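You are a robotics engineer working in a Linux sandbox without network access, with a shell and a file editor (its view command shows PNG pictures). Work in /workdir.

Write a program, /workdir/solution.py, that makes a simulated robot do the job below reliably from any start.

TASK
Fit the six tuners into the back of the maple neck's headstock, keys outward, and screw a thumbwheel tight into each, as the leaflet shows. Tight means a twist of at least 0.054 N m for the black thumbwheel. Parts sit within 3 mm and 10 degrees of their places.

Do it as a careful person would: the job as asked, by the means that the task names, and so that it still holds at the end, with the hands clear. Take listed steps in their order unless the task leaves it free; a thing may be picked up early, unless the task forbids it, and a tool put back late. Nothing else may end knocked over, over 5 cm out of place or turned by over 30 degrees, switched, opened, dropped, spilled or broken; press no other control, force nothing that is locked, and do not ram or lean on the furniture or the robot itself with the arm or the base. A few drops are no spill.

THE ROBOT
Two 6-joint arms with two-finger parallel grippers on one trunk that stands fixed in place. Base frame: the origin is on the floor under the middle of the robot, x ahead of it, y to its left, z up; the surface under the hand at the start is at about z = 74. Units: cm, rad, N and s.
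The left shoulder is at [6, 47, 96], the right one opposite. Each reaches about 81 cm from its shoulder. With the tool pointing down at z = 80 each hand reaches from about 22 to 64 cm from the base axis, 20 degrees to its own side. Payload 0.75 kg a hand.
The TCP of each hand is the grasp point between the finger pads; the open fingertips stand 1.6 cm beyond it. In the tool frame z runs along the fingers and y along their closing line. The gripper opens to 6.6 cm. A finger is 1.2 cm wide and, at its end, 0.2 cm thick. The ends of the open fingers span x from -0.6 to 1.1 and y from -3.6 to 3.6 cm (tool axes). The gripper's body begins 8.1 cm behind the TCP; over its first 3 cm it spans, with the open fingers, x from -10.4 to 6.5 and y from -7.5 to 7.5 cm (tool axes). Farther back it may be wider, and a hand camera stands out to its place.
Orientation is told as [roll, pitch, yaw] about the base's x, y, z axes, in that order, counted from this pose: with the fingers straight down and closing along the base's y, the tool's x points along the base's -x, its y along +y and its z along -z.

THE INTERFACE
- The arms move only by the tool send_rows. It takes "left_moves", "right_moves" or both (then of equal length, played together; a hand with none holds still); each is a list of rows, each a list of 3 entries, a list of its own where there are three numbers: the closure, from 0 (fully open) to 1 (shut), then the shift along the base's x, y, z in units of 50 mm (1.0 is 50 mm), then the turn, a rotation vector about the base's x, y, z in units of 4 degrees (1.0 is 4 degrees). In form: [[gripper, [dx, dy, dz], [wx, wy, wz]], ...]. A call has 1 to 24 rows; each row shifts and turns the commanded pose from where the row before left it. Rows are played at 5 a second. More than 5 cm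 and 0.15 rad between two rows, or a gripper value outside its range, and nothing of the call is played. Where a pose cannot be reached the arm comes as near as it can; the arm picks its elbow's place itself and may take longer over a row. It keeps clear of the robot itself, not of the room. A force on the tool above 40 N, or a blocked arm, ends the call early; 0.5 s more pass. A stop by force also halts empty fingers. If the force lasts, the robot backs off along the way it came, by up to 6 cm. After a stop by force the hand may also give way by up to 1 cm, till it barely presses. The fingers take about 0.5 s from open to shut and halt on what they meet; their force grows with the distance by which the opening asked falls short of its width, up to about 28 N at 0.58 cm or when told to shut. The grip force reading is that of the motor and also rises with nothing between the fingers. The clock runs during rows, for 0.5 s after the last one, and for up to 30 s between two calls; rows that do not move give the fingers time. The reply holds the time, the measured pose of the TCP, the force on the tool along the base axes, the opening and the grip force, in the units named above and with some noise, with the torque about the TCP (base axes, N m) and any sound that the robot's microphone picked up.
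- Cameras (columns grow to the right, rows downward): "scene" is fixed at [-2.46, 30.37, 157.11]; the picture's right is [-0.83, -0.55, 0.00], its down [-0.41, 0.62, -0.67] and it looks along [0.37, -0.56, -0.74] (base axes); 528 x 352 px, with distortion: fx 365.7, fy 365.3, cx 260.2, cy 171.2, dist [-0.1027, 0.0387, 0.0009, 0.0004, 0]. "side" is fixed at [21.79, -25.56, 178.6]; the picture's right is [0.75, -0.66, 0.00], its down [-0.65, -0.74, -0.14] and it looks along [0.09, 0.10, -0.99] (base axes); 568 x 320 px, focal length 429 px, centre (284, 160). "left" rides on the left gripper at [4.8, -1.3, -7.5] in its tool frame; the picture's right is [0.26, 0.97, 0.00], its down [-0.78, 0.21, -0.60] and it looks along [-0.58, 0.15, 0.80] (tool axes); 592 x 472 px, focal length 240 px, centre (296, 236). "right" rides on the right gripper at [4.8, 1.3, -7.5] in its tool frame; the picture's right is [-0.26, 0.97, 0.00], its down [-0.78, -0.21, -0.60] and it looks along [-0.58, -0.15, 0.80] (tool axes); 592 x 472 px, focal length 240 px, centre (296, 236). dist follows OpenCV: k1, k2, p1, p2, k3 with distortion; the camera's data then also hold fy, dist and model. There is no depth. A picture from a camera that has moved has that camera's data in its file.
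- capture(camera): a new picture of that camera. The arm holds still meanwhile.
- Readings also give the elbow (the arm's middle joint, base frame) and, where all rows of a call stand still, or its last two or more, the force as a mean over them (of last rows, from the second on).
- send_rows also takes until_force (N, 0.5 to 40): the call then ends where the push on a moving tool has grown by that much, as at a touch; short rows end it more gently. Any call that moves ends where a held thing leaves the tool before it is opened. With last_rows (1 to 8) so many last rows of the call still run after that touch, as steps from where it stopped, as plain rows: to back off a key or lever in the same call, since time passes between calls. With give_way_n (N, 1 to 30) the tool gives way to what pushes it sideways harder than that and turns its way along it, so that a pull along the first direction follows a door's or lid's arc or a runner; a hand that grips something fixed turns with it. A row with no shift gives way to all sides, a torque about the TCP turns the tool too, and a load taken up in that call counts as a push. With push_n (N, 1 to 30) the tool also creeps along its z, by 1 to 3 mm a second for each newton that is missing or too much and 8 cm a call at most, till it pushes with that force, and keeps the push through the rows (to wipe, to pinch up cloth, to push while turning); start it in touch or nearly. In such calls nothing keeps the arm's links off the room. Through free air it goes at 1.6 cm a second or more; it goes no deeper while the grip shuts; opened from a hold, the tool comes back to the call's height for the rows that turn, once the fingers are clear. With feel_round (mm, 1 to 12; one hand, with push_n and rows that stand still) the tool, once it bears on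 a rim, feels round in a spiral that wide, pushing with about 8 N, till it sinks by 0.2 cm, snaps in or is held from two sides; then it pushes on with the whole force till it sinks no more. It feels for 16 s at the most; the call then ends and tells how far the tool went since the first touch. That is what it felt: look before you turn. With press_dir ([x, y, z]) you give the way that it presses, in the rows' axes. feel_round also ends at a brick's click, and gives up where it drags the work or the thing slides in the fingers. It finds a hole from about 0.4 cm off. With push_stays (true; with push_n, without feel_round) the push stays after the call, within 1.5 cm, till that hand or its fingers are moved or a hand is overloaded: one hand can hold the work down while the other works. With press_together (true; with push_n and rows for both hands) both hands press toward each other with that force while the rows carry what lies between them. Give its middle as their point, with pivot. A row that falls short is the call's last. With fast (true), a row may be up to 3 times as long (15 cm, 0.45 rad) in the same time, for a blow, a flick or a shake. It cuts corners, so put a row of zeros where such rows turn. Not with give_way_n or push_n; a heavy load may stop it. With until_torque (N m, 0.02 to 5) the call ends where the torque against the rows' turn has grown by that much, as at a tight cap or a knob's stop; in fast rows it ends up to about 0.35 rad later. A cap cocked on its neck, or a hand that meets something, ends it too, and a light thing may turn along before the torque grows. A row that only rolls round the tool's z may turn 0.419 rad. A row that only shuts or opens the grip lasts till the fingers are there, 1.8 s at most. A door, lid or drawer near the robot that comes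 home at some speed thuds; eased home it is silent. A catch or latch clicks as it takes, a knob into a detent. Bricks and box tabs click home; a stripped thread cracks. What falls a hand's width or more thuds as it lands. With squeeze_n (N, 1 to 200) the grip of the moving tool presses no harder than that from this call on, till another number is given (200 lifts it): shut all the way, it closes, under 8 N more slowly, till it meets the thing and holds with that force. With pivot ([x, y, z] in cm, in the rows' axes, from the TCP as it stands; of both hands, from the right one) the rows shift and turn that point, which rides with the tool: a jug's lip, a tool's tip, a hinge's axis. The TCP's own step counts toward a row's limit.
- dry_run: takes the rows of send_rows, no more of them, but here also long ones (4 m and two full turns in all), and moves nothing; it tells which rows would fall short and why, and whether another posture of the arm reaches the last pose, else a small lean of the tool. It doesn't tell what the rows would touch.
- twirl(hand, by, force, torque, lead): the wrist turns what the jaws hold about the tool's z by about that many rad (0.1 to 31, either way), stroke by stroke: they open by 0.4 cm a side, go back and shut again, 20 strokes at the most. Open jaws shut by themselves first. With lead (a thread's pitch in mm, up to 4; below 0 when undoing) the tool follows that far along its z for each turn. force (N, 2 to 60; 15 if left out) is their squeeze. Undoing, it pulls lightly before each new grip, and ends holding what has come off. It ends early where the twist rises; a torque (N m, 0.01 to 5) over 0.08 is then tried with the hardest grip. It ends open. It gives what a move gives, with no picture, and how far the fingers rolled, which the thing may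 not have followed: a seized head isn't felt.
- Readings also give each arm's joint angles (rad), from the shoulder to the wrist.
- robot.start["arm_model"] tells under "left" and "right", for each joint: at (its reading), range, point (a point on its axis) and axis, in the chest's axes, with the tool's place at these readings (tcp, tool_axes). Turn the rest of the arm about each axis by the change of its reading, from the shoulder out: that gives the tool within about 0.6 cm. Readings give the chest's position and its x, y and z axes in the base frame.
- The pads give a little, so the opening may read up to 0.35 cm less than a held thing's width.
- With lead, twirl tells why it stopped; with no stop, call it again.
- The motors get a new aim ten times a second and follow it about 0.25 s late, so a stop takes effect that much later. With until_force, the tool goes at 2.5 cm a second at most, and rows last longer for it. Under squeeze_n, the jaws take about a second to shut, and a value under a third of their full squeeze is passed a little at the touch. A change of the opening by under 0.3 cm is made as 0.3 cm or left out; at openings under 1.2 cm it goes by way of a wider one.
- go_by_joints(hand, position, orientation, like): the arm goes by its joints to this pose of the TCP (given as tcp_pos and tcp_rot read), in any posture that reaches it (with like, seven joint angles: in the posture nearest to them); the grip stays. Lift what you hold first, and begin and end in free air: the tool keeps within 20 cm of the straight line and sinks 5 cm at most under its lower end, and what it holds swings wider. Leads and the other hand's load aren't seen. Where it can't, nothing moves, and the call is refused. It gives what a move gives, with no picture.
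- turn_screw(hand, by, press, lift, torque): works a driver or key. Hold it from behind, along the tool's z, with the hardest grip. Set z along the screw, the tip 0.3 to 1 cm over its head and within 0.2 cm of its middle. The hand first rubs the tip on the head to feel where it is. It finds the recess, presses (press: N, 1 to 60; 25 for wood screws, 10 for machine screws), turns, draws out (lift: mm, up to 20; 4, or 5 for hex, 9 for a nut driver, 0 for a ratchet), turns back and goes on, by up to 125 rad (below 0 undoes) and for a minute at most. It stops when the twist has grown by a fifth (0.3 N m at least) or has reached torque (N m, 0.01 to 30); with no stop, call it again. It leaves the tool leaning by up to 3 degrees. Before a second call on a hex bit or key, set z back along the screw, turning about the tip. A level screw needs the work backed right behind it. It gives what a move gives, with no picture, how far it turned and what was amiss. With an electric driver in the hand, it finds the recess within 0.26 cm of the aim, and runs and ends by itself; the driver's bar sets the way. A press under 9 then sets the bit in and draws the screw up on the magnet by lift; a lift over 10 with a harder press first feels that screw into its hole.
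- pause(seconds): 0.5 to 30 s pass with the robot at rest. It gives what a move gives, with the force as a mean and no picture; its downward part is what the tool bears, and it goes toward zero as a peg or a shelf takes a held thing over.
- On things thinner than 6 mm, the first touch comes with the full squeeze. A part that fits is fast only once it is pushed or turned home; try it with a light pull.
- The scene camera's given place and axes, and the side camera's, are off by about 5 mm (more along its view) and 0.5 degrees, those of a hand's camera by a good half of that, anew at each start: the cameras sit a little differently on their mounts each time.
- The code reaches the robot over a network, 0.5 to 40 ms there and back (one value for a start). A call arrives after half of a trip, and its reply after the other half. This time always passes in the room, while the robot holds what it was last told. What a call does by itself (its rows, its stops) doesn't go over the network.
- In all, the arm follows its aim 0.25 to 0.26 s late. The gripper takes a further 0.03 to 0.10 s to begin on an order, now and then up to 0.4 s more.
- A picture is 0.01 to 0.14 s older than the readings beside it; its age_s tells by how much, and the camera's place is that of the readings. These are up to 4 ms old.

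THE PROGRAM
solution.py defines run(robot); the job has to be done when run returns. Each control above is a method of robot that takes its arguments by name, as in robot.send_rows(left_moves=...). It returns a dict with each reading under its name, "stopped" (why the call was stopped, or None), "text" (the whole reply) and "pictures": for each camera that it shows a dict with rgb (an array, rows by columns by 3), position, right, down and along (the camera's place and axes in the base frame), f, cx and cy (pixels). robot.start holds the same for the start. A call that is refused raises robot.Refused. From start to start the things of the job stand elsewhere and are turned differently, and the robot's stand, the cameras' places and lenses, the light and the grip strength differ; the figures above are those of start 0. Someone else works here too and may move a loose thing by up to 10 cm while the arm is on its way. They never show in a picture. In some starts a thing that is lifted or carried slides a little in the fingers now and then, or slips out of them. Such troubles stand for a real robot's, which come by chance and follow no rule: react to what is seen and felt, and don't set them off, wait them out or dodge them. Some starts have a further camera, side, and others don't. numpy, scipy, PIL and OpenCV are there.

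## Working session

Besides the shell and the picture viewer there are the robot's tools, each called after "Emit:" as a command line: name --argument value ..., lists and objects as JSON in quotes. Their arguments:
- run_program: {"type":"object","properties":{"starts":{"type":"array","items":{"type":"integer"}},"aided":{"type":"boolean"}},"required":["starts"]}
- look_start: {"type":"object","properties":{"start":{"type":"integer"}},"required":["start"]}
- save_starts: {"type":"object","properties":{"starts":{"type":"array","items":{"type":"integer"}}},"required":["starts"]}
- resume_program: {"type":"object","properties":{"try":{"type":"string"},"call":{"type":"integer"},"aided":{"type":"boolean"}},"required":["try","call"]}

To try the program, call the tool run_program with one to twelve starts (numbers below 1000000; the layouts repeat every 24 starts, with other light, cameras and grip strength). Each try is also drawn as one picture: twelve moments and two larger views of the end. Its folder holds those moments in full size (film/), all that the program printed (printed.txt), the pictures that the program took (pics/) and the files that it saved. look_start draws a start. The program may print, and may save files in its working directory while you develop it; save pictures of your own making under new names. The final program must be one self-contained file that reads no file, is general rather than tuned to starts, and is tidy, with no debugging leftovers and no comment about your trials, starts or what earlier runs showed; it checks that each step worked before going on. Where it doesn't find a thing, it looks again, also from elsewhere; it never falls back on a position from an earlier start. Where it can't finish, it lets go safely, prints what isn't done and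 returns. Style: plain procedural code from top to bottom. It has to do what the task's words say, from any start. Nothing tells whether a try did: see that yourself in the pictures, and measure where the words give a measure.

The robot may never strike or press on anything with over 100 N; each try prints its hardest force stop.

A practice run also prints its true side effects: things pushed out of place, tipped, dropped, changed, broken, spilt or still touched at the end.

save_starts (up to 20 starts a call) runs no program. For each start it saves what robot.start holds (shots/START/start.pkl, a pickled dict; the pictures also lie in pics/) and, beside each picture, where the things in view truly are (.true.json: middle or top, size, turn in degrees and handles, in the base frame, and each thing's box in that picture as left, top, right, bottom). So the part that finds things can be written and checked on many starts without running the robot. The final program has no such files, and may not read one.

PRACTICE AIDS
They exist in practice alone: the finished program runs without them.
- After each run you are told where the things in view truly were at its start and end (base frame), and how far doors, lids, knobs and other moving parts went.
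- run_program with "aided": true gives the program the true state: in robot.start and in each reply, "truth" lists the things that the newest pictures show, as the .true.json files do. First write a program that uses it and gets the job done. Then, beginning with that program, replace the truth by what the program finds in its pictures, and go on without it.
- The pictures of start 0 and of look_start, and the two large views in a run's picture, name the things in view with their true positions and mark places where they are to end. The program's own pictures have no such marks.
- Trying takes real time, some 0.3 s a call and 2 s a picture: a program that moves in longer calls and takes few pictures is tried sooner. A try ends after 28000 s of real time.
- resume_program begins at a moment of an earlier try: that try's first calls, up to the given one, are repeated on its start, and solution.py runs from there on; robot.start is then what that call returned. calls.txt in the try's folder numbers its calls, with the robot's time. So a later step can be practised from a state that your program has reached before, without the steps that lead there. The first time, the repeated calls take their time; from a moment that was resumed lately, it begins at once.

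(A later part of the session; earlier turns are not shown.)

```bash
cd /workdir; cat src/a_head.py src/b_arm.py
```

```text
"""Fit six tuners into a guitar headstock and screw a thumbwheel tight into each.

The right arm does the work, leaning its hand where the headstock lies beyond its
upright reach. Everything is found with the right hand's camera. Lengths are in cm.
"""
from types import SimpleNamespace

import cv2
import numpy as np
from scipy import ndimage
from scipy.optimize import least_squares
from scipy.spatial.transform import Rotation

UP = np.array([0.0, 0.0, 1.0])
TOOL_DOWN = np.diag([-1.0, 1.0, -1.0])

# The arm: links, joint limits, and the lever from each joint to the fingertips.
ELBOW_OFFSET, UPPER_ARM, FOREARM, HAND = 5.955, 30.0, 30.0, 19.97
REACH = 60.2
JOINT_MIN = np.array([-2.9, -1.7, 0.1, -2.95, -1.75, -2.95])
JOINT_MAX = np.array([2.9, 1.22, 3.0, 2.95, 2.1, 2.95])
JOINT_LEVER = np.array([60, 60, 35, 12, 21, 3])

# The hand. Its poses are those of the pinch point, just inside the fingertips.
PINCH = np.array([0.3, 0.0, 1.2])
FULL_OPENING = 6.6
# Sections of a finger in the tool frame: z, least x, greatest x, thickness.
FINGER = np.array([[1.62, -0.19, 0.79, 0.4], [-0.9, -1.12, 1.3, 1.46], [-3.2, -2.0, 1.95, 2.0],
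                   [-4.4, -2.45, 3.0, 2.1], [-6.2, -2.8, 3.0, 2.1]])
# Grids of x, y and z that outline the rest: rail, camera (twice), rear bracket (twice) and motor.
HAND_BODY = (((-2.3, 2.5), np.linspace(-7.5, 7.5, 7), (-8.1,)), ((5.7,), (0.3, 2.3), (-7.4,)),
             ((6.5,), (0.3, 2.3), (-8.5,)), ((-10.4,), (-3, -1, 1, 3), (-9.8,)),
             ((-12,), (-3, -1, 1, 3), (-12.3,)), ((-4, 3.3), (-3, 0, 3), (-10.5, -14, -18)))

# The headstock, in its own frame: x across, y toward the tip, z up from its back.
TABLE_Z = 74.0
FACE_Z = TABLE_Z + 4.6
POST_HOLES = np.array([[2.7 * side, 4.0 * k, 0] for side in (1, -1) for k in (-1, 0, 1)])
PIN_HOLES = POST_HOLES + np.outer(np.sign(POST_HOLES[:, 0]), [0.8, 0, 0]) + [0, 1.05, 0]
ALL_HOLES = np.vstack([POST_HOLES, PIN_HOLES])
HOLE_RADII = np.repeat([0.493, 0.17], 6)
WALL_Y = -56
STAND_X, STAND_Z = 19, 84.5

# The blocks that the parts come in: half length and width, and the level of the top.
BLOCKS = (((8.25, 4), TABLE_Z + 3.2), ((6.6, 4), TABLE_Z + 1.6))
KINDS = ["treble", "bass", "wheel"]

# Heights of a thumbwheel's middle over its tuner's seat: the stem entered, and screwed home.
WHEEL_ENTERED, WHEEL_HOME, PITCH = 1.7, 1.4, 0.1

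# Choosing grips: the most lean in degrees, how much wider than a part the fingers open.
MOST_LEAN = 67
TAKE_GAP, RELEASE_GAP, STROKE_GAP = 1.2, 0.7, 1.1
STOPOVER_COST = 3
SQUEEZE = {"treble": 200, "bass": 200, "wheel": 18}

# Views of one place, as swing from the arm's own heading, lean and distance.
CALIBRATION_VIEWS = ((0, 0, 13), (-40, 20, 13), (-42, 45, 14), (0, 45, 14), (45, 45, 14), (40, 15, 14), (0, 25, 20))
CLOSE_VIEWS = ((42, 25, 13), (0, -5, 13), (-42, 25, 13))


# ---------------------------------------------------------------- geometry

def turn(vector):
    return cv2.Rodrigues(np.asarray(vector, float))[0]


def turn_vector(rot):
    return Rotation.from_matrix(rot).as_rotvec()


def about_y(angle):
    return turn([0, angle, 0])


def about_z(angle):
    return turn([0, 0, angle])


def unit(vectors):
    return vectors / np.linalg.norm(vectors, axis=-1, keepdims=True)


def leaning(heading, lean, flipped=False):
    """Tool axes that lean toward a heading (degrees), the camera underneath unless flipped."""
    rot = about_z(np.radians(heading)) @ about_y(-np.radians(lean)) @ TOOL_DOWN
    return rot @ about_z(np.pi) if flipped else rot


def finger_sections(opening):
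    """The corners of both fingers, section by section, about the pinch point."""
    return np.array([[[[x, side * (opening / 2 + y), z] for x, y in ((a, 0), (a, thick), (b, thick), (b, 0))]
                      for z, a, b, thick in FINGER] for side in (-1, 1)]) - PINCH


def hand_points():
    """Points on the shut hand about the pinch point, and which way along y each goes as it opens."""
    sections = finger_sections(0)
    rings = [sections[:, k] + share * (sections[:, k + 1] - sections[:, k])
             for k, count in enumerate((6, 3, 1, 1)) for share in np.arange(count) / count]
    fingers = np.concatenate(rings, 1)
    body = np.array([[x, y, z] for xs, ys, zs in HAND_BODY for x in xs for y in ys for z in zs]) - PINCH
    return np.vstack([*fingers, body]), np.repeat([-1, 1, 0], [fingers.shape[1]] * 2 + [len(body)])


HAND_POINTS, HAND_SIDES = hand_points()


# ---------------------------------------------------------------- the arm

def forward(arm, q):
    """The pinch point, the tool axes and the Jacobian at these joint angles."""
    rot, point = np.eye(3), arm.shoulder
    axes, points = [], []
    links = ([0, 0, 0], [ELBOW_OFFSET, 0, UPPER_ARM], [0, 0, FOREARM], [0, 0, 0], [0, 0, HAND], PINCH)
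    for angle, axis, link in zip(q, (2, 1, 1, 2, 1, 2), links):
        axes.append(rot[:, axis])
        points.append(point)
        rot = rot @ (about_z(angle) if axis == 2 else about_y(angle))
        point = point + rot @ link
    return point, rot, np.vstack([np.cross(axes, point - np.array(points)).T, np.transpose(axes)])


def inverse(arm, point, rot, roll=0.0):
    """The joint angles for one pose or many, and the distance from shoulder to wrist.

    The elbow is up; of the wrist's two ways, it takes that with the forearm's roll nearer the given one.
    """
    wrist = point - rot @ (PINCH + HAND * UP) - arm.shoulder
    span, upper = np.linalg.norm(wrist, axis=-1), np.hypot(ELBOW_OFFSET, UPPER_ARM)
    crook = np.arctan2(ELBOW_OFFSET, UPPER_ARM)
    bend = np.arccos(np.clip((span ** 2 - upper ** 2 - FOREARM ** 2) / (2 * upper * FOREARM), -1, 1))
    rise = np.arctan2(FOREARM * np.sin(bend), upper + FOREARM * np.cos(bend))
    swing, pitch = np.arctan2(wrist[..., 1], wrist[..., 0]), np.arccos(wrist[..., 2] / span) - rise + bend
    forearm = Rotation.from_euler("ZY", np.stack([swing, pitch], -1).reshape(-1, 2)).as_matrix()
    m = np.swapaxes(forearm.reshape(rot.shape), -1, -2) @ rot
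    way = np.where(m[..., 0, 2] * np.cos(roll) + m[..., 1, 2] * np.sin(roll) < 0, -1, 1)
    q = [swing, pitch - bend - crook, bend + crook, np.arctan2(way * m[..., 1, 2], way * m[..., 0, 2]),
         way * np.arccos(np.clip(m[..., 2, 2], -1, 1)), np.arctan2(way * m[..., 2, 1], -way * m[..., 2, 0])]
    return np.stack(q, -1), span


def joint_path(arm, poses, roll):
    """The joint readings at which the hand truly has these poses, one after the other."""
    path = []
    for point, rot in poses:
        q = inverse(arm, point, rot, roll)[0]
        path.append(q - arm.joint_error)
        roll = q[3]
    return path


def room(arm, point, rot):
    """Roughly how many cm a pose lies within the arm's reach and its joints' limits, and off a straight wrist."""
    q, span = inverse(arm, point, rot)
    spare = np.minimum(q - arm.joint_error - JOINT_MIN, JOINT_MAX - q + arm.joint_error) * [20, 15, 20, 10, 10, 10]
    return np.min([REACH - span, spare.min(-1), 12 * (np.abs(q[..., 4]) - 0.08)], axis=0)


def note_reading(arm, reading):
    rot = Rotation.from_euler("xyz", reading["right_tcp_rot"]).as_matrix() @ TOOL_DOWN
    arm.reading = reading
    arm.q = inverse(arm, reading["right_tcp_pos"] + rot @ PINCH, rot, reading["right_joint angles"][4])[0]
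    arm.point, arm.rot, arm.jacobian = forward(arm, arm.q + arm.joint_error)
    arm.opening = reading["right_gripper_width"]


def tcp_pose(arm, q):
    point, rot, _ = forward(arm, q)
    return point - rot @ PINCH, rot


def softness(q):
    """Where each joint's aim lies from the joint at rest, and how far from there it starts to follow."""
    out = ELBOW_OFFSET * np.cos(q[1]) + UPPER_ARM * np.sin(q[1]) + FOREARM * np.sin(q[1] + q[2])
    return np.array([0, 2 - 0.56 * out, -6, 0, -1.5, 0]) / 1000, np.array([2.2, 5 + 0.32 * out, 3, 2, 2.5, 2.5]) / 1000


def go_by_joints(arm, q):
    """Go to nearby joint angles in free air. This sets the commanded pose afresh, which rows only ever shift."""
    aim = q + softness(q)[0]
    position, rot = tcp_pose(arm, aim)
    orientation = Rotation.from_matrix(rot @ TOOL_DOWN).as_euler("xyz")
    try:
        note_reading(arm, arm.robot.go_by_joints(hand="right", position=position.tolist(), orientation=orientation.tolist(),
                                                 like=np.insert(aim, 2, 0).tolist()))
    except arm.robot.Refused:
        return False
    arm.aim, arm.way, arm.doubt = aim, np.zeros(6), 0
    return True


def play(arm, aims, opening=None, **options):
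    """Send joint aims as rows, with one opening or one for each. False if the robot stopped."""
    if opening is None:
        opening = arm.asked_opening
    position, rot = tcp_pose(arm, arm.aim)
    rows = []
    for aim, width in zip(aims, np.broadcast_to(opening, len(aims))):
        next_position, next_rot = tcp_pose(arm, aim)
        shift, spin = next_position - position, turn_vector(next_rot @ rot.T)
        count = int(max(np.linalg.norm(shift) / 4.9, np.linalg.norm(spin) / 0.147)) + 1
        row = [float(1 - width / FULL_OPENING), (shift / count / 5).tolist(),
               (spin / count / np.radians(4)).tolist()]
        rows += [row] * count
        position, rot = next_position, next_rot
    arm.asked_opening = width
    for first in range(0, len(rows), 24):
        note_reading(arm, arm.robot.send_rows(right_moves=rows[first:first + 24], **options))
        arm.doubt += 0.025
        if arm.reading["stopped"] or "commanded pose" in arm.reading["text"]:
            arm.aim, arm.way, arm.doubt = arm.q, np.zeros(6), 1
            return False
    arm.aim = inverse(arm, position + rot @ PINCH, rot, arm.q[3])[0]
    if np.linalg.norm(tcp_pose(arm, arm.q)[0] - position) > 4:
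        arm.doubt = 1
        return False
    return True


def led(arm, path):
    """Aims that take up each joint's friction, lead it along a path, and then ease the shoulder."""
    aims, last, lead = [], arm.q, arm.aim - arm.q
    for q in path:
        sag, play_ = softness(q)
        moving = np.clip(np.abs(q - last) / 0.002, 0, 1)
        arm.way = np.where(moving > 0.5, np.sign(q - last), arm.way)
        before, lead = lead, lead + moving * (sag + play_ * np.sign(q - last) - lead)
        aims += [last + lead] * int(abs(lead[1] - before[1]) > 0.01 > abs(q[1] - last[1]) / 4) + [q + lead]
        last = q
    eased = aims[-1].copy()
    eased[1] = last[1] + sag[1]
    return aims + [aims[-1], eased]


def straight(arm, point, rot, step):
    spin = turn_vector(rot @ arm.rot.T)
    count = int(max(np.linalg.norm(point - arm.point) / step, np.linalg.norm(spin) / 0.12)) + 1
    return joint_path(arm, [(arm.point + share * (point - arm.point), turn(share * spin) @ arm.rot)
                            for share in np.arange(1, count + 1) / count], arm.q[3])


def glide(arm, point, rot=None, step=0.5):
    """A short straight move."""
    return play(arm, led(arm, straight(arm, point, arm.rot if rot is None else rot, step)))


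def travel(arm, point, rot, opening=None):
    """Go to a pose by way of the free air above the parts. False if the arm didn't get there."""
    floor = FACE_Z + (3.8 if arm.held is None else 7)
    if arm.doubt >= 1:
        if arm.point[2] < floor - 0.5:
            glide(arm, np.r_[arm.point[:2], floor + 0.5], step=1.5)
        go_by_joints(arm, arm.q)
    begin, end = (np.r_[p[:2], max(p[2], floor)] for p in (arm.point, point))
    path = straight(arm, begin, arm.rot, 1.5) if begin[2] > arm.point[2] else []
    kept = len(path)
    descent = joint_path(arm, [(p, rot) for p in np.linspace(point, end, int(np.ceil((end - point)[2] / 1.5)) + 1)], 0)
    first, last = path[-1] if path else arm.q, descent[-1]
    count = int(np.max(np.abs(last - first) / [0.07, 0.08, 0.14, 0.2, 0.13, 0.2])) + 2
    crossing = first[4] * last[4] < 0
    for share in np.arange(1, count + 1) / count:
        q = first + share * (last - first)
        here, axes, _ = forward(arm, q + arm.joint_error)
        dip = max(floor - here[2], FACE_Z + 3 - here[2] - (HAND_POINTS @ axes[2]).min(), 0)
        q = q - [0, dip / 45 * (share < 1), 0, 0, 0, 0]
        if not crossing or q[4] * np.sign(first[4]) > 0.08:
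            path.append(q)
        elif q[4] * np.sign(last[4]) > 0.08 or share == 1:
            if (path and not play(arm, led(arm, path))) or not go_by_joints(arm, q):
                return False
            path, kept, crossing = [q], 0, False
    aims = led(arm, path + descent[-2::-1])
    openings = [arm.asked_opening if k <= kept or opening is None else opening for k in range(len(aims))]
    return play(arm, aims, openings) and np.linalg.norm(point - arm.point) < 1.5


def nudge(arm, point, rot):
    """A fine step. The shoulder has the most friction, so it rests where the others can do the work."""
    weight = np.array([1, 1, 1, 3, 3, 3])
    jacobian = arm.jacobian * weight[:, None] * [1, 0, 1, 1, 1, 1]
    error = np.r_[point - arm.point, turn_vector(rot @ arm.rot.T)] * weight
    step = np.linalg.solve(jacobian.T @ jacobian + 0.3 * np.eye(6), jacobian.T @ error)
    if np.linalg.norm(error - jacobian @ step) > 0.08:
        return glide(arm, point, rot)
    sag, play_ = softness(arm.q)
    way = np.sign(step) * (np.abs(step) * JOINT_LEVER > 0.02)
    lead = arm.aim - arm.q + play_ * (way - arm.way) * np.abs(way) * 0.75
    lead[1] = arm.aim[1] - arm.q[1]
    arm.way = np.where(way == 0, arm.way, way)
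    return play(arm, [arm.q + lead + 0.9 * step * np.abs(way)] * 2)


def settle(arm, point, rot, across=0.08, upright=0.15, tries=6):
    """Nudge until the hand is within these distances of a place. False if the robot stopped."""
    for _ in range(tries):
        error = point - arm.point
        if np.linalg.norm(error[:2]) < across and abs(error[2]) < upright:
            break
        if not nudge(arm, point, rot):
            return False
    return True


def move_to(arm, point, rot, across=0.08, upright=0.15):
    """Glide to a pose and settle there. False if something is in the way."""
    return (glide(arm, point, rot) and np.linalg.norm(point - arm.point) < 1
            and settle(arm, point, rot, across, upright) and np.linalg.norm(point - arm.point) < 0.35 + upright)


def rise(arm, height):
    return glide(arm, arm.point + height * UP, step=0.7)


def relax(arm):
    """Stop pressing, so that the hand stays where it is when it opens."""
    arm.way = np.zeros(6)
    return play(arm, [arm.q + softness(arm.q)[0]] * 2)


def grip(arm, opening, **options):
    return play(arm, [arm.aim] * 2, opening, **options)


def take_arm(robot):
    """Park the left hand out of the way and take charge of the right arm."""
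    start = robot.start
    shoulder = np.add(start["arm_model"]["right"]["point"][1], np.round(start["chest position"], 1))
    arm = SimpleNamespace(robot=robot, shoulder=shoulder, joint_error=np.zeros(6), way=np.zeros(6),
                          asked_opening=FULL_OPENING, doubt=1, held=None, wall=-np.inf)
    note_reading(arm, start)
    arm.aim = arm.q
    picture = start["pictures"]["right"]
    arm.given_mount = ((picture["position"] - arm.point) @ arm.rot, arm.rot.T @ camera_axes(picture))
    arm.mount = arm.given_mount
    shift = (np.array([28, 30, 108]) - start["left_tcp_pos"]) / 5
    count = int(np.linalg.norm(shift) / 0.9) + 1
    robot.send_rows(left_moves=[[0, (shift / count).tolist(), [0, 0, 0]]] * count)
    return arm
```

```bash
cd /workdir; cat src/c_cam.py src/d_parts.py
```

```text
# ---------------------------------------------------------------- the hand's camera

def camera_axes(picture):
    axes = np.transpose([picture["right"], picture["down"], picture["along"]])
    return Rotation.from_matrix(axes).as_matrix()


def place_view(arm, view):
    """Work out where the camera was, and which pixels the fingers leave free."""
    view.point, view.rot, _ = forward(arm, view.q + arm.joint_error)
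    view.position, view.axes = view.point + view.rot @ arm.mount[0], view.rot @ arm.mount[1]
    free = np.zeros(view.rgb.shape[:2], np.uint8)
    free[:360] = 1
    sections = finger_sections(view.opening)
    for piece in np.concatenate([sections[:, :-1], sections[:, 1:]], 2).reshape(-1, 8, 3):
        pixels = project(view, view.point + piece @ view.rot.T)
        cv2.fillConvexPoly(free, cv2.convexHull(np.int32(pixels.round())), 0)
    view.free = np.float32(cv2.erode(free, np.ones((5, 5), np.uint8), borderValue=0))


def snap(arm):
    picture = arm.robot.capture(camera="right")["pictures"]["right"]
    rot = camera_axes(picture) @ arm.given_mount[1].T
    rgb = cv2.GaussianBlur(picture["rgb"].astype(np.float32), (0, 0), 0.6)
    view = SimpleNamespace(
        rgb=rgb, tone=np.log(rgb + 25), corners=None, focal=picture["f"], opening=arm.opening,
        centre=np.array([picture["cx"], picture["cy"]]) - 0.5,
        q=inverse(arm, picture["position"] - rot @ arm.given_mount[0], rot, arm.q[3])[0])
    place_view(arm, view)
    return view


def project(view, points):
    local = (points - view.position) @ view.axes
    return local[..., :2] / np.maximum(local[..., 2:], 0.1) * view.focal + view.centre


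def on_level(view, pixels, z):
    """Where the rays through pixels meet the level z."""
    flat = (np.asarray(pixels) - view.centre) / view.focal
    rays = np.concatenate([flat, np.ones(flat.shape[:-1] + (1,))], -1) @ view.axes.T
    return view.position + rays * (z - view.position[2]) / np.minimum(rays[..., 2:], -1e-3)


def sample(image, pixels):
    """The image's values at pixels, interpolated."""
    flat = np.float32(pixels).reshape(-1, pixels.shape[-2], 2)
    values = cv2.remap(image, flat, None, cv2.INTER_LINEAR, borderMode=cv2.BORDER_REPLICATE)
    return values.reshape(pixels.shape[:-1] + image.shape[2:])


def bearing(arm, point):
    return np.degrees(np.arctan2(*(point - arm.shoulder)[1::-1]))


def viewing_pose(arm, target, distance, heading, lean):
    """The least leaning pose in reach that shows a target in the picture's free upper half."""
    for more in range(0, 80, 4):
        rot = leaning(heading, min(lean + more, 48))
        ray = rot @ arm.mount[1] @ unit(np.array([0, -0.45, 1]))
        point = target - rot @ arm.mount[0] - ray * (distance + max(lean + more - 48, 0) / 2)
        point = point + ray * max(FACE_Z + 3.8 - point[2], 0) / ray[2]
        if room(arm, point, rot) > 0:
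            break
    return point, rot


def look_at(arm, target, distance, swing=0, lean=-5):
    """Take a picture of a place, from a heading that differs by swing from the arm's own."""
    for less in range(0, 90, 10):
        point, rot = viewing_pose(arm, target, distance, bearing(arm, target) + swing - less, lean)
        if point[1] + (HAND_POINTS @ rot[1]).min() > arm.wall + 2:
            break
    travel(arm, point, rot, FULL_OPENING)
    return snap(arm)


def finger_edges(opening):
    """Points on the fingers' outlines in the tool frame, and the edges' directions there."""
    near = np.array([0.768, opening / 2 + 0.009, 1.612]) - PINCH
    far = np.array([-0.173, opening / 2 + 0.009, 1.623]) - PINCH
    outer = near + [0, 0.38, 0]
    edges = ((far, near, 8), (far + [-1.274, 0.36, -3.5], far, 16), (outer, outer + [0.51, 1.06, -2.5], 16))
    points, ways = [], []
    for side in (-1, 1):
        for a, b, count in edges:
            points.append((a + (b - a) * np.linspace(0.12, 0.88, count)[:, None]) * [1, side, 1])
            ways.append(np.tile((b - a) * [side, 1, side], (count, 1)))
    return np.vstack(points), np.vstack(ways)


def rising_edges(gray, pixels, normals, reach):
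    """How far along each normal the steepest step from dark to light lies, and its strength."""
    steps = np.arange(-reach - 1.5, reach + 1.51, 0.25)
    values = sample(gray, pixels[:, None] + steps[:, None] * normals[:, None])
    slope = ndimage.gaussian_filter1d(values, 2, axis=1, order=1)
    rows, best = np.arange(len(pixels)), slope[:, 6:-6].argmax(1) + 6
    a, b, c = (slope[rows, best + k] for k in (-1, 0, 1))
    offset = steps[best] + 0.25 * np.clip(0.5 * (a - c) / np.minimum(a - 2 * b + c, -1e-6), -1, 1)
    return offset, b / (values[rows, best] + 10)


def calibrate_mount(arm, views):
    """Find where the camera truly sits from the outlines of the fingers."""
    mount, axes = arm.mount
    for reach in (14, 8, 4, 2, 2):
        seen = []
        for view in views:
            eye = SimpleNamespace(position=mount, axes=axes, focal=view.focal, centre=view.centre)
            points, ways = finger_edges(view.opening)
            pixels = project(eye, points)
            normals = unit(project(eye, points + 0.01 * ways) - pixels)[:, ::-1] * [1, -1]
            offset, strength = rising_edges(view.rgb.mean(2), pixels, normals, reach)
            good = strength > 0.012
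            seen.append((points[good], (pixels + offset[:, None] * normals)[good], normals[good]))
        points, pixels, normals = (np.vstack(part) for part in zip(*seen))

        def misfit(position):
            eye.position = position
            return np.r_[((project(eye, points) - pixels) * normals).sum(1), position - arm.given_mount[0]]

        mount = least_squares(misfit, mount, loss="soft_l1", f_scale=0.4).x
    arm.mount = arm.finger_mount = (mount, axes)


# ---------------------------------------------------------------- the headstock

def hole_rims(view):
    """The rims of the dark round holes in light wood, as rings of pixels."""
    red = np.ascontiguousarray(view.rgb[..., 0])
    around = cv2.morphologyEx(red, cv2.MORPH_CLOSE, np.ones((45, 45), np.uint8))
    angles = np.linspace(0, 2 * np.pi, 24, endpoint=False)
    circle, steps = np.c_[np.cos(angles), np.sin(angles)], np.arange(-2.5, 3.6, 0.25)
    rims = []
    for share in (0.45, 0.6, 0.72):
        count, labels, stats, middles = cv2.connectedComponentsWithStats(np.uint8(red < share * around))
        for k in range(1, count):
            x, y, w, h, area = stats[k]
            if not 4 <= area <= 2500 or min(x, y, red.shape[1] - x - w, red.shape[0] - y - h) < 3:
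                continue
            if any(np.linalg.norm(middles[k] - rim.mean(0)) < 3 + 0.3 * area ** 0.5 for rim in rims):
                continue
            spread = np.cov(np.nonzero(labels[y:y + h, x:x + w].T == k)) + np.eye(2) / 12
            variance, axes = np.linalg.eigh(spread)
            radii = 2 * np.sqrt(variance)
            if area < 0.85 * np.pi * radii.prod() or radii[0] < 0.25 * radii[1]:
                continue
            ring, normals = middles[k] + (circle * radii) @ axes.T, unit((circle / radii) @ axes.T)
            colours = sample(view.rgb, ring[:, None] + steps[:, None] * normals[:, None])
            r, g, b = colours[:, -1].T
            if np.mean((r > 1.15 * g) & (r > 1.5 * b)) < 0.9:
                continue
            rim = []
            for pixel, normal, values in zip(ring, normals, colours[..., 0]):
                half = (values.min() + values[-3:].mean()) / 2
                dark = np.nonzero(values < half)[0]
                if len(dark) and dark[-1] < len(steps) - 1:
                    j = dark[-1]
                    rim.append(pixel + normal * np.interp(half, values[j:j + 2], steps[j:j + 2]))
            if len(rim) > 20:
                rims.append(np.array(rim))
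    return rims


def circle_through(points):
    """Middle and radius of the level circle nearest to points."""
    flat = points[:, :2]
    a, b, c = np.linalg.lstsq(np.c_[2 * flat, np.ones(len(flat))], (flat ** 2).sum(1), rcond=None)[0]
    return np.array([a, b, np.sqrt(max(c + a * a + b * b, 0))])


def camera_over_headstock(view):
    """The camera's pose in the headstock's frame, from its pattern of holes; None if not seen."""
    rims = hole_rims(view)
    if len(rims) < 7:
        return None
    circles = np.array([circle_through(on_level(view, rim, FACE_Z)) for rim in rims])
    alike = np.abs(circles[:, 2:] / HOLE_RADII - 1) < 0.4
    guesses = []
    for yaw in np.radians(np.arange(-24, 25, 6)):
        pattern = (ALL_HOLES @ about_z(yaw).T)[:, :2]
        for k, j in zip(*np.nonzero(alike[:, :6])):
            origin = circles[k, :2] - pattern[j]
            gaps = np.linalg.norm(circles[:, None, :2] - origin - pattern, axis=2) + 9 * ~alike
            guesses.append((np.minimum(gaps.min(0), 1).sum(), yaw, origin, gaps))
    if not guesses:
        return None
    _, yaw, origin, gaps = min(guesses, key=lambda guess: guess[0])
    pairs = [(rims[gaps[:, j].argmin()], j) for j in range(12) if gaps[:, j].min() < 1]
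    if len(pairs) < 7 or sum(j < 6 for _, j in pairs) < 5:
        return None
    position, axes = (view.position - np.r_[origin, FACE_Z]) @ about_z(yaw), about_z(-yaw) @ view.axes
    eye = SimpleNamespace(focal=view.focal, centre=view.centre)

    def misfit(change):
        eye.position, eye.axes = position + change[:3], turn(change[3:]) @ axes
        return np.ravel([(circle_through(on_level(eye, rim, 0)) - np.r_[ALL_HOLES[j, :2], HOLE_RADII[j]])
                         * [1, 1, 0.3] * view.focal / np.linalg.norm(ALL_HOLES[j] - position) for rim, j in pairs])

    fit = least_squares(misfit, np.zeros(6), loss="soft_l1", f_scale=0.2)
    return (eye.position, eye.axes) if np.std(misfit(fit.x)) < 0.25 else None


def calibrate(arm, sightings):
    """Fit the joints' errors and the camera's tilt so that all sightings of the headstock agree.

    Returns the headstock's pose.
    """
    mount, axes = arm.finger_mount

    def misfit(x):
        errors = [x[:6] / 0.05, x[6:9] / 0.005, x[9:12] / 0.03, x[14:] / 0.01]
        for view, (position, rot) in sightings:
            point, tool, _ = forward(arm, view.q + x[:6])
            tool = tool @ turn(x[6:9])
            seen = np.r_[x[12:14], FACE_Z] + about_z(x[14]) @ position
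            errors += [(point + tool @ (mount + x[9:12]) - seen) / 0.05,
                       turn_vector(tool @ axes @ (about_z(x[14]) @ rot).T) / 0.003]
        return np.concatenate(errors)

    view, (position, _) = sightings[0]
    guess = np.r_[np.zeros(12), (view.position - position)[:2], 0]
    x = least_squares(misfit, guess, loss="soft_l1", f_scale=2).x
    arm.joint_error = x[:6]
    arm.mount = (turn(x[6:9]) @ (mount + x[9:12]), turn(x[6:9]) @ axes)
    arm.wall = x[13] + WALL_Y
    note_reading(arm, arm.reading)
    return SimpleNamespace(point=np.r_[x[12:14], FACE_Z], rot=about_z(x[14]))


# ---------------------------------------------------------------- the parts' shapes

def cone(*rings, middle=(0, 0)):
    """Corner points of a round piece along z, from pairs of radius and height."""
    angles = np.linspace(0, 2 * np.pi, 24, endpoint=False)
    return np.vstack([np.c_[middle[0] + r * np.cos(angles), middle[1] + r * np.sin(angles), np.full(24, z)]
                      for r, z in rings])


def rounded_box(low, high, radius):
    ways = np.array([way for way in np.ndindex(5, 5, 5) if way != (2, 2, 2)]) - 2.0
    ways = ways[(ways != 0).all(1) | (np.abs(ways).max(1) == 2)]
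    corners = [np.where(ways + tie > 0, np.subtract(high, radius), np.add(low, radius))
               for tie in np.array(list(np.ndindex(2, 2, 2))) - 0.5]
    return np.unique(np.vstack([corner + radius * unit(ways) for corner in corners]), axis=0)


def tuner_pieces(side):
    """Key, drum, gear box, collar, shaft, bushing, post and pin. The origin is the middle of the
    face that rests on the wood; z points to the dome, and y to the key on the treble side."""
    pieces = [rounded_box([-1.84, 2.3, 0.13], [-0.02, 3.9, 0.83], 0.32),
              cone((0.94, 0), (0.94, 1.02), (0.37, 1.4)),
              rounded_box([-1.32, -0.72, 0], [-0.6, 1.45, 0.92], 0.1),
              cone((0.37, 1.45), (0.37, 1.7), middle=(-0.93, 0.48))[:, [0, 2, 1]],
              cone((0.19, 1.7), (0.19, 2.3), middle=(-0.93, 0.48))[:, [0, 2, 1]],
              cone((0.47, 0), (0.47, -0.87)),
              cone((0.26, 0), (0.26, -2.55)),
              cone((0.12, 0), (0.12, -0.37), middle=(-1.03, 0.82))]
    return [piece * [1, side, 1] for piece in pieces]


PIECES = {"treble": tuner_pieces(1), "bass": tuner_pieces(-1),
          "wheel": [cone((0.93, 0.14), (0.93, 0.75), (0.85, 0.8)), cone((0.19, 0.14), (0.19, -0.8))]}
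# The directions of their own that point upward when parts lie loose.
TUNER_RESTS = [(0.987, 0.163, 0), (0.92, 0.115, 0.39), (-0.965, -0.26, 0), (-0.93, -0.28, 0.25),
               (0.07, -0.13, -0.99), (0.5, 0.045, -0.865), (-0.49, -0.21, -0.84), (0.35, 0.935, 0),
               (0, -0.63, 0.78)]
# Height and tilt of a tuner that hangs in a hole on its pin or its bushing.
TUNER_HUNG = [(0.55, 0.3), (0.9, 0)]
RESTS = {"treble": TUNER_RESTS, "bass": TUNER_RESTS, "wheel": [(0, 0, 1), (1, 0, 0), (0.76, 0, 0.65), (0, 0, -1)]}
STOPOVER_RESTS = {"treble": TUNER_RESTS[0:3:2], "bass": TUNER_RESTS[0:3:2], "wheel": RESTS["wheel"][1:3]}


def new_part(kind, point, rot, sunk=False, score=0.0):
    """A part at a pose; a sunk one has its post or stem hidden in a hole."""
    return SimpleNamespace(kind=kind, point=np.array(point, float), rot=rot, sunk=sunk, score=score)


def shown_pieces(part):
    return PIECES[part.kind][:(1 if part.kind == "wheel" else 5) if part.sunk else None]


def middle_of(part):
    return part.point + part.rot @ [0, 0, 0.45]


def resting(kind, up, level):
    """A part that lies on a level with this direction of its own upward."""
    up = unit(np.multiply(up, [1, -1 if kind == "bass" else 1, 1.0]))
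    rot = Rotation.align_vectors([UP], [up])[0].as_matrix()
    return new_part(kind, [0, 0, level - (np.vstack(PIECES[kind]) @ up).min()], rot)


def across(along):
    """Two axes square to a direction, and that direction, as columns."""
    along = unit(along)
    right = unit(np.cross(along, np.eye(3)[np.abs(along).argmin()]))
    return np.transpose([right, np.cross(along, right), along])


def outline(pieces, eye, spacing):
    """Points on the outline of convex pieces as seen from an eye, and their outward normals."""
    axes = across(-eye)

    def flat(points):
        local = (points - eye) @ axes
        return local[:, :2] / local[:, 2:] * np.linalg.norm(eye)

    hulls, points, normals, owners = [], [], [], []
    for k, piece in enumerate(pieces):
        corners = piece[cv2.convexHull(np.float32(flat(piece)), returnPoints=False)[:, 0]]
        corners = np.vstack([corners, corners[:1]])
        hulls.append(flat(corners))
        lengths = np.r_[0, np.cumsum(np.linalg.norm(np.diff(hulls[k], axis=0), axis=1))]
        marks = np.arange(spacing / 2, lengths[-1], spacing)
        edge = np.searchsorted(lengths, marks) - 1
        ways = corners[edge + 1] - corners[edge]
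        points.append(corners[edge] + ways * ((marks - lengths[edge]) / np.diff(lengths)[edge])[:, None])
        normals.append(unit(np.cross(ways, points[k] - eye)))
        owners += [k] * len(marks)
    points, normals, owners = np.vstack(points), np.vstack(normals), np.array(owners)
    beside, free = flat(points + 0.12 * normals), np.ones(len(points), bool)
    for k, hull in enumerate(hulls):
        ways, gaps = np.diff(hull, axis=0), beside[:, None] - hull[:-1]
        free &= (owners == k) | (ways[:, 0] * gaps[..., 1] < ways[:, 1] * gaps[..., 0]).any(1)
    return points[free], normals[free]
```

```bash
cd /workdir; cat src/e_find.py
```

```text
# ---------------------------------------------------------------- finding parts in pictures

EYES = Rotation.random(400, random_state=0).apply(UP)
OUTLINES = {}


def rough_outlines(part):
    """Outlines of 48 points each, as seen from all of the directions in EYES."""
    if (part.kind, part.sunk) not in OUTLINES:
        rings = [np.hstack(outline(shown_pieces(part), 20 * eye, 0.08)) for eye in EYES]
        OUTLINES[part.kind, part.sunk] = np.array(
            [ring[np.linspace(0, len(ring) - 1, 48).astype(int)] for ring in rings])
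    return OUTLINES[part.kind, part.sunk]


def sees(view, points):
    near = np.linalg.norm(points - view.position, axis=-1) < 36
    return near & (sample(view.free, project(view, points)) > 0.9)


def edge_patch(view, middle):
    """For 16 directions, where near a place an edge has a calm background beyond it; 10 px a cm."""
    axes = across(middle - view.position)
    grid = np.dstack(np.meshgrid(*2 * [np.arange(-140, 140) / 20 + 0.025]))
    pixels = project(view, middle + grid @ axes[:, :2].T)
    tone = cv2.resize(sample(view.tone, pixels), (140, 140), interpolation=cv2.INTER_AREA)
    free = sample(view.free, pixels[::2, ::2]) > 0.9
    dx, dy = cv2.Sobel(tone, -1, 1, 0) / 8, cv2.Sobel(tone, -1, 0, 1) / 8
    xx, xy, yy = (dx * dx).sum(2), (dx * dy).sum(2), (dy * dy).sum(2)
    busy = cv2.blur(np.sqrt(xx + yy), (3, 3))
    maps = []
    for angle in np.arange(16) * np.pi / 8:
        c, s = float(np.cos(angle)), float(np.sin(angle))
        square = np.maximum(c * c * xx + 2 * c * s * xy + s * s * yy, 0)
        beyond = cv2.warpAffine(busy, np.array([[1, 0, -3.5 * c], [0, 1, -3.5 * s]]), (140, 140), borderValue=1)
        edge = np.sqrt(square) / (np.sqrt(square) + 0.07 + 1.5 * beyond) * (square / (xx + yy + 1e-9)) ** 4
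        edge = cv2.GaussianBlur(cv2.dilate(edge * free, np.ones((3, 3), np.uint8)), (0, 0), 0.8)
        maps.append(np.where(free, edge, 0.25))
    return axes, np.float32(maps)


def search(views, spot, guesses, span):
    """Slide and turn each guess about a spot to where it fits roughly best; the best come first."""
    steps = np.arange(-span, span + 0.01, 0.25)
    shifts = np.array([[x, y, 0] for x in steps for y in steps])
    patches = [(view, *edge_patch(view, spot)) for view in views]
    found = []
    for guess in guesses:
        round_part = guess.kind == "wheel" and abs(guess.rot[2, 2]) > 0.99
        rots = np.array([about_z(yaw) @ guess.rot for yaw in np.radians(np.arange(1 if round_part else 36) * 10)])
        origins = np.c_[spot[:2] - (rots @ [0, 0, 0.45])[:, :2], np.full(len(rots), guess.point[2])]
        score = 0
        for view, axes, maps in patches:
            rings = rough_outlines(guess)[((view.position - spot) @ rots @ EYES.T).argmax(1)]
            local = (rings[..., :3] @ rots.transpose(0, 2, 1) + origins[:, None] - view.position) @ axes
            normals = rings[..., 3:] @ rots.transpose(0, 2, 1) @ axes
            pixels = local[..., :2] / local[..., 2:] * np.linalg.norm(spot - view.position) * 10 + 69.5
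            way = np.round(np.arctan2(normals[..., 1], normals[..., 0]) * 8 / np.pi) % 16
            index = (way * 140 * 140 + pixels.round() @ [1, 140]).astype(np.int32)
            moves = ((shifts @ axes[:, :2] * 10).round() @ [1, 140]).astype(np.int32)
            score = score + maps.take(index[..., None] + moves, mode="clip").mean(1) / len(views)
        k, j = np.unravel_index(score.argmax(), score.shape)
        found.append(new_part(guess.kind, origins[k] + shifts[j], rots[k], guess.sunk, score[k, j]))
    return sorted(found, key=lambda part: -part.score)


def nearest_edges(view, points, normals, reach):
    """How far along each normal a likely outline lies within reach, how likely it is, and if it shows."""
    slant = np.linalg.norm(project(view, points + 0.01 * normals) - project(view, points), axis=1) / 0.01 + 1e-3
    count = int(reach * np.median(slant) / 0.5) + 2
    steps = np.arange(-count - 4, count + 10) * 0.5 / slant[:, None]
    line = project(view, points[:, None] + steps[..., None] * normals[:, None])
    steep = 2 * np.linalg.norm(ndimage.gaussian_filter1d(sample(view.tone, line), 1, axis=1, order=1), axis=2)
    beyond = np.roll(ndimage.uniform_filter1d(steep, 5, axis=1), -7, axis=1)
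    likely = steep / (steep + 0.04 + 1.5 * beyond) * (steep == ndimage.maximum_filter1d(steep, 5, axis=1))
    near = (likely * np.exp(-(steps / (reach + 0.5 / slant[:, None])) ** 2))[:, 4:-9]
    rows, best = np.arange(len(points)), near.argmax(1) + 4
    a, b, c = (steep[rows, best + k] for k in (-1, 0, 1))
    offset = steps[rows, best] + np.clip(0.5 * (a - c) / np.minimum(a - 2 * b + c, -1e-6), -1, 1) * 0.5 / slant
    return offset, likely[rows, best], (sample(view.free, line[:, count + 2:count + 9:3]) > 0.9).all(1)


def fit_part(part, views, slack=(0.5, 0.5, 0.2, 0.1, 0.1, 0.2), axes=np.eye(3)):
    """Move a part till its outline lies on the views' edges.

    Slack is how far it may shift along and turn about the axes. The score is the share
    of the outline that edges bear out, less something for the slack used.
    """
    point, rot, change = part.point, part.rot, np.zeros(6)
    hold = (0.15 / np.array(slack)) ** 2
    for reach in (0.35, 0.25, 0.18, 0.12, 0.1):
        rows, offsets, weights = [], [], []
        for view in views:
            points, normals = outline(shown_pieces(part), (view.position - point) @ rot,
                                      0.1 if part.kind == "wheel" else 0.14)
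            points, normals = points @ rot.T, normals @ rot.T
            offset, likely, shows = nearest_edges(view, point + points, normals, reach)
            rows.append(np.c_[normals @ axes, np.cross(points, normals) @ axes][shows])
            offsets.append(offset[shows])
            weights.append(np.clip((likely[shows] - 0.2) / 0.35, 0, 1))
        rows, offsets, weights = np.vstack(rows), np.concatenate(offsets), np.concatenate(weights)
        step = np.zeros(6)
        for _ in range(4):
            weight = weights / (1 + ((offsets - rows @ step) / (0.5 * reach)) ** 2) ** 2
            step = np.linalg.solve(rows.T * weight @ rows + np.diag(hold), rows.T * weight @ offsets - hold * change)
        point, rot, change = point + axes @ step[:3], turn(axes @ step[3:]) @ rot, change + step
    score = (weights * np.exp(-((offsets - rows @ step) / 0.1) ** 2)).sum() / max(len(weights), 20)
    return new_part(part.kind, point, rot, part.sunk, score - 0.02 * np.linalg.norm(change / slack))


def cornerness(view):
    if view.corners is None:
        gray = view.tone.mean(2)
        dx, dy = cv2.Sobel(gray, -1, 1, 0) / 8, cv2.Sobel(gray, -1, 0, 1) / 8
        a, b, c = (cv2.GaussianBlur(product, (0, 0), 4) for product in (dx * dx, dx * dy, dy * dy))
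        view.corners = np.sqrt(np.maximum((a + c) / 2 - np.hypot((a - c) / 2, b), 0))
    return view.corners


def mean_over(views, images, points):
    """The mean of the views' images at points, and the number of views that see each."""
    seen = np.array([sees(view, points) for view in views])
    values = np.array([sample(image, project(view, points)) for view, image in zip(views, images)])
    return (values * seen).sum(0) / np.maximum(seen.sum(0), 1), seen.sum(0)


def busy_spots(views, points):
    """Those of a grid of points at which all views show fine detail, and how much."""
    mean, count = mean_over(views, [np.log(cornerness(view) + 0.005) for view in views], points)
    detail = ndimage.gaussian_filter(np.exp(mean) * (count > 1), 1.5)
    peaks = (detail == ndimage.maximum_filter(detail, 7)) & (detail > 0.018)
    return list(zip(points[peaks], detail[peaks]))


def woodiness(view):
    """1 where a pixel has the warm colour of wood, -1 where it has the mat's green, else nearly 0."""
    red, green, blue = np.log(view.rgb + 8).transpose(2, 0, 1)
    mat = (green - red > 0.15) & (view.free > 0)
    wood = red - blue > 0.5 + (np.median((red - blue)[mat]) if mat.any() else 0)
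    return np.float32(np.where(wood, 1, np.where(mat, -1, -0.3)))


# ---------------------------------------------------------------- the bench

def prism(middle, top, half=(0, 0), yaw=0.0, radius=0.0):
    """An upright obstacle: a rectangle, widened by a radius, up to a height."""
    return np.array([middle[0], middle[1], yaw, half[0], half[1], radius, top])


def beside(prisms, points):
    """The level distances from points (..., 3) to the prisms' sides, as (..., prisms)."""
    x, y, yaw, half_x, half_y, radius, _ = np.float32(prisms).T
    dx, dy = points[..., :1] - x, points[..., 1:2] - y
    u = np.abs(dx * np.cos(yaw) + dy * np.sin(yaw)) - half_x
    v = np.abs(dy * np.cos(yaw) - dx * np.sin(yaw)) - half_y
    return np.hypot(np.maximum(u, 0), np.maximum(v, 0)) + np.minimum(np.maximum(u, v), 0) - radius


def bench_grid(head, z):
    x, y = np.meshgrid(np.arange(-29.5, 11, 0.25), np.arange(-58, 21, 0.25), indexing="ij")
    return np.dstack([x + head.point[0], y + head.point[1], np.full(x.shape, z)])


def fixed_prisms(head):
    """The table, the headstock, the neck in its cradle, the leaflet, the next bench's tools, the wall and the robot's stand."""
    yaw = turn_vector(head.rot)[2]
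    return [prism(head.point + head.rot @ [x, y, 0], top, half, yaw) for x, y, top, half in (
        (0, 0, TABLE_Z, (99, 99)), (0, 0.8, FACE_Z, (4.4, 8.8)), (0, -34, FACE_Z + 0.3, (4.5, 26)),
        (34, 0, 105, (20, 60)), (0, 39, FACE_Z + 1.5, (60, 20)), (0, WALL_Y - 20, 200, (99, 20)))] + [prism((0, 0), STAND_Z, (STAND_X, 99))]


def match_block(points, votes, half):
    """The place and yaw at which a rectangle matches a grid of votes best."""
    cells = np.dstack(np.meshgrid(*2 * [np.arange(-11, 11.1, 0.25)], indexing="ij"))
    options = []
    for yaw in np.radians(np.arange(0, 180, 2)):
        gap = beside([prism((0, 0), 0, half, yaw)], cells)[..., 0]
        pattern = np.clip(-gap / 0.2, -1, 1) * np.clip(2 - np.abs(gap) * 1.5, 0.2 * (gap < 0), 1)
        match = cv2.filter2D(np.float32(votes), -1, pattern / np.abs(pattern).sum(), borderType=cv2.BORDER_CONSTANT)
        middle = points.reshape(-1, 3)[match.argmax()]
        options.append((match.max(), prism(middle, middle[2], half, yaw)))
    return max(options, key=lambda option: option[0])


def find_blocks(views, head):
    """The two wooden blocks that the parts came in, as prisms."""
    images, options = [woodiness(view) for view in views], []
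    grids = [bench_grid(head, top) for _, top in BLOCKS]
    votes = [mean_over(views, images, points)[0] for points in grids]
    for order in ((0, 1), (1, 0)):
        total, blocks = 0, []
        for k in order:
            free = beside(blocks + fixed_prisms(head)[1:], grids[k]).min(-1) > 0.5
            match, block = match_block(grids[k], votes[k] * free, BLOCKS[k][0])
            total, blocks = total + match, blocks + [block] * int(match > 0.3)
        options.append((total, blocks))
    return max(options, key=lambda option: option[0])[1]


def guesses_on(level, kinds):
    """The ways in which parts can lie on a level, or stand in a hole there."""
    guesses = [resting(kind, up, level) for kind in kinds for up in RESTS[kind]]
    if level > TABLE_Z:
        guesses += [new_part(kind, [0, 0, level], np.eye(3), sunk=True) for kind in kinds]
        guesses += [new_part(kind, [0, 0, level + height], turn([tilt * (1 if kind == "bass" else -1), 0, 0]), True)
                    for kind in kinds if kind != "wheel" for height, tilt in TUNER_HUNG]
    return guesses


def belief(part):
    """A fit's score, weighed: chrome outlines score lower, and wheels mostly stand upright."""
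    return part.score + (0.12 if part.kind != "wheel" else 0.04 * (part.rot[2, 2] > 0.95))


def identify(views, spot, guesses, span=1.25):
    """The guess that the views bear out best near a spot."""
    views = sorted((view for view in views if sees(view, spot[None])[0]),
                   key=lambda view: np.linalg.norm(view.position - spot))[:4]
    if len(views) < 2:
        return new_part("wheel", spot, np.eye(3))
    rough = search(views, spot, guesses, span)
    tried = [part for part in rough if part.kind == "wheel"][:5] + [part for part in rough if part.kind != "wheel"][:5]
    return max((fit_part(part, views) for part in tried if part.score > 0.25), key=belief, default=rough[0])


def part_prisms(part):
    prisms = []
    for piece in shown_pieces(part):
        points = part.point + piece @ part.rot.T
        middle, size, angle = cv2.minAreaRect(np.float32(points[:, :2]))
        radius = min(size) * (0.2 if len(piece) > 100 else 0.45)
        prisms.append(prism(middle, points[:, 2].max(), np.divide(size, 2) - radius, np.radians(angle), radius))
    return prisms


def overlap(part, other):
    middles = np.array([part.point + part.rot @ piece.mean(0) for piece in shown_pieces(part)[:2]])
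    return beside(part_prisms(other), middles).min() < 0.35


def find_parts(views, bench):
    """The tuners and thumbwheels, not yet known, that the views show on the mat, the blocks and the headstock."""
    fixed, known, found = fixed_prisms(bench.head), bench.loose + fitted_parts(bench), []
    taken = fixed[2:] + [one for part in known for one in part_prisms(part)]
    for support in fixed[:2] + bench.blocks:
        for spot, detail in busy_spots(views, bench_grid(bench.head, support[-1] + 1)):
            level = level_under(bench, spot, 0.5 if support[-1] > TABLE_Z else 0.2)
            if level == support[-1] and beside([support], spot) < 0.5 and beside(taken, spot).min() > 0.3:
                found.append(identify(views, spot, guesses_on(level, KINDS if detail > 0.05 else ["wheel"])))
    parts = []
    for part in sorted(found, key=belief, reverse=True):
        if belief(part) > 0.56 and not any(overlap(part, other) for other in parts + known):
            parts.append(part)
    return parts


def level_under(bench, point, margin=0):
    """The top of what a part would rest on there."""
    supports = np.array(fixed_prisms(bench.head)[:2] + bench.blocks)
    return supports[beside(supports, point) < margin, -1].max()


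def fitted_parts(bench):
    return [part for part in bench.tuners + bench.wheels if part is not None]


def obstacles(bench, *but):
    parts = [part for part in bench.loose + fitted_parts(bench) if not any(part is other for other in but)]
    return np.array(fixed_prisms(bench.head) + bench.blocks + [one for part in parts for one in part_prisms(part)])
```

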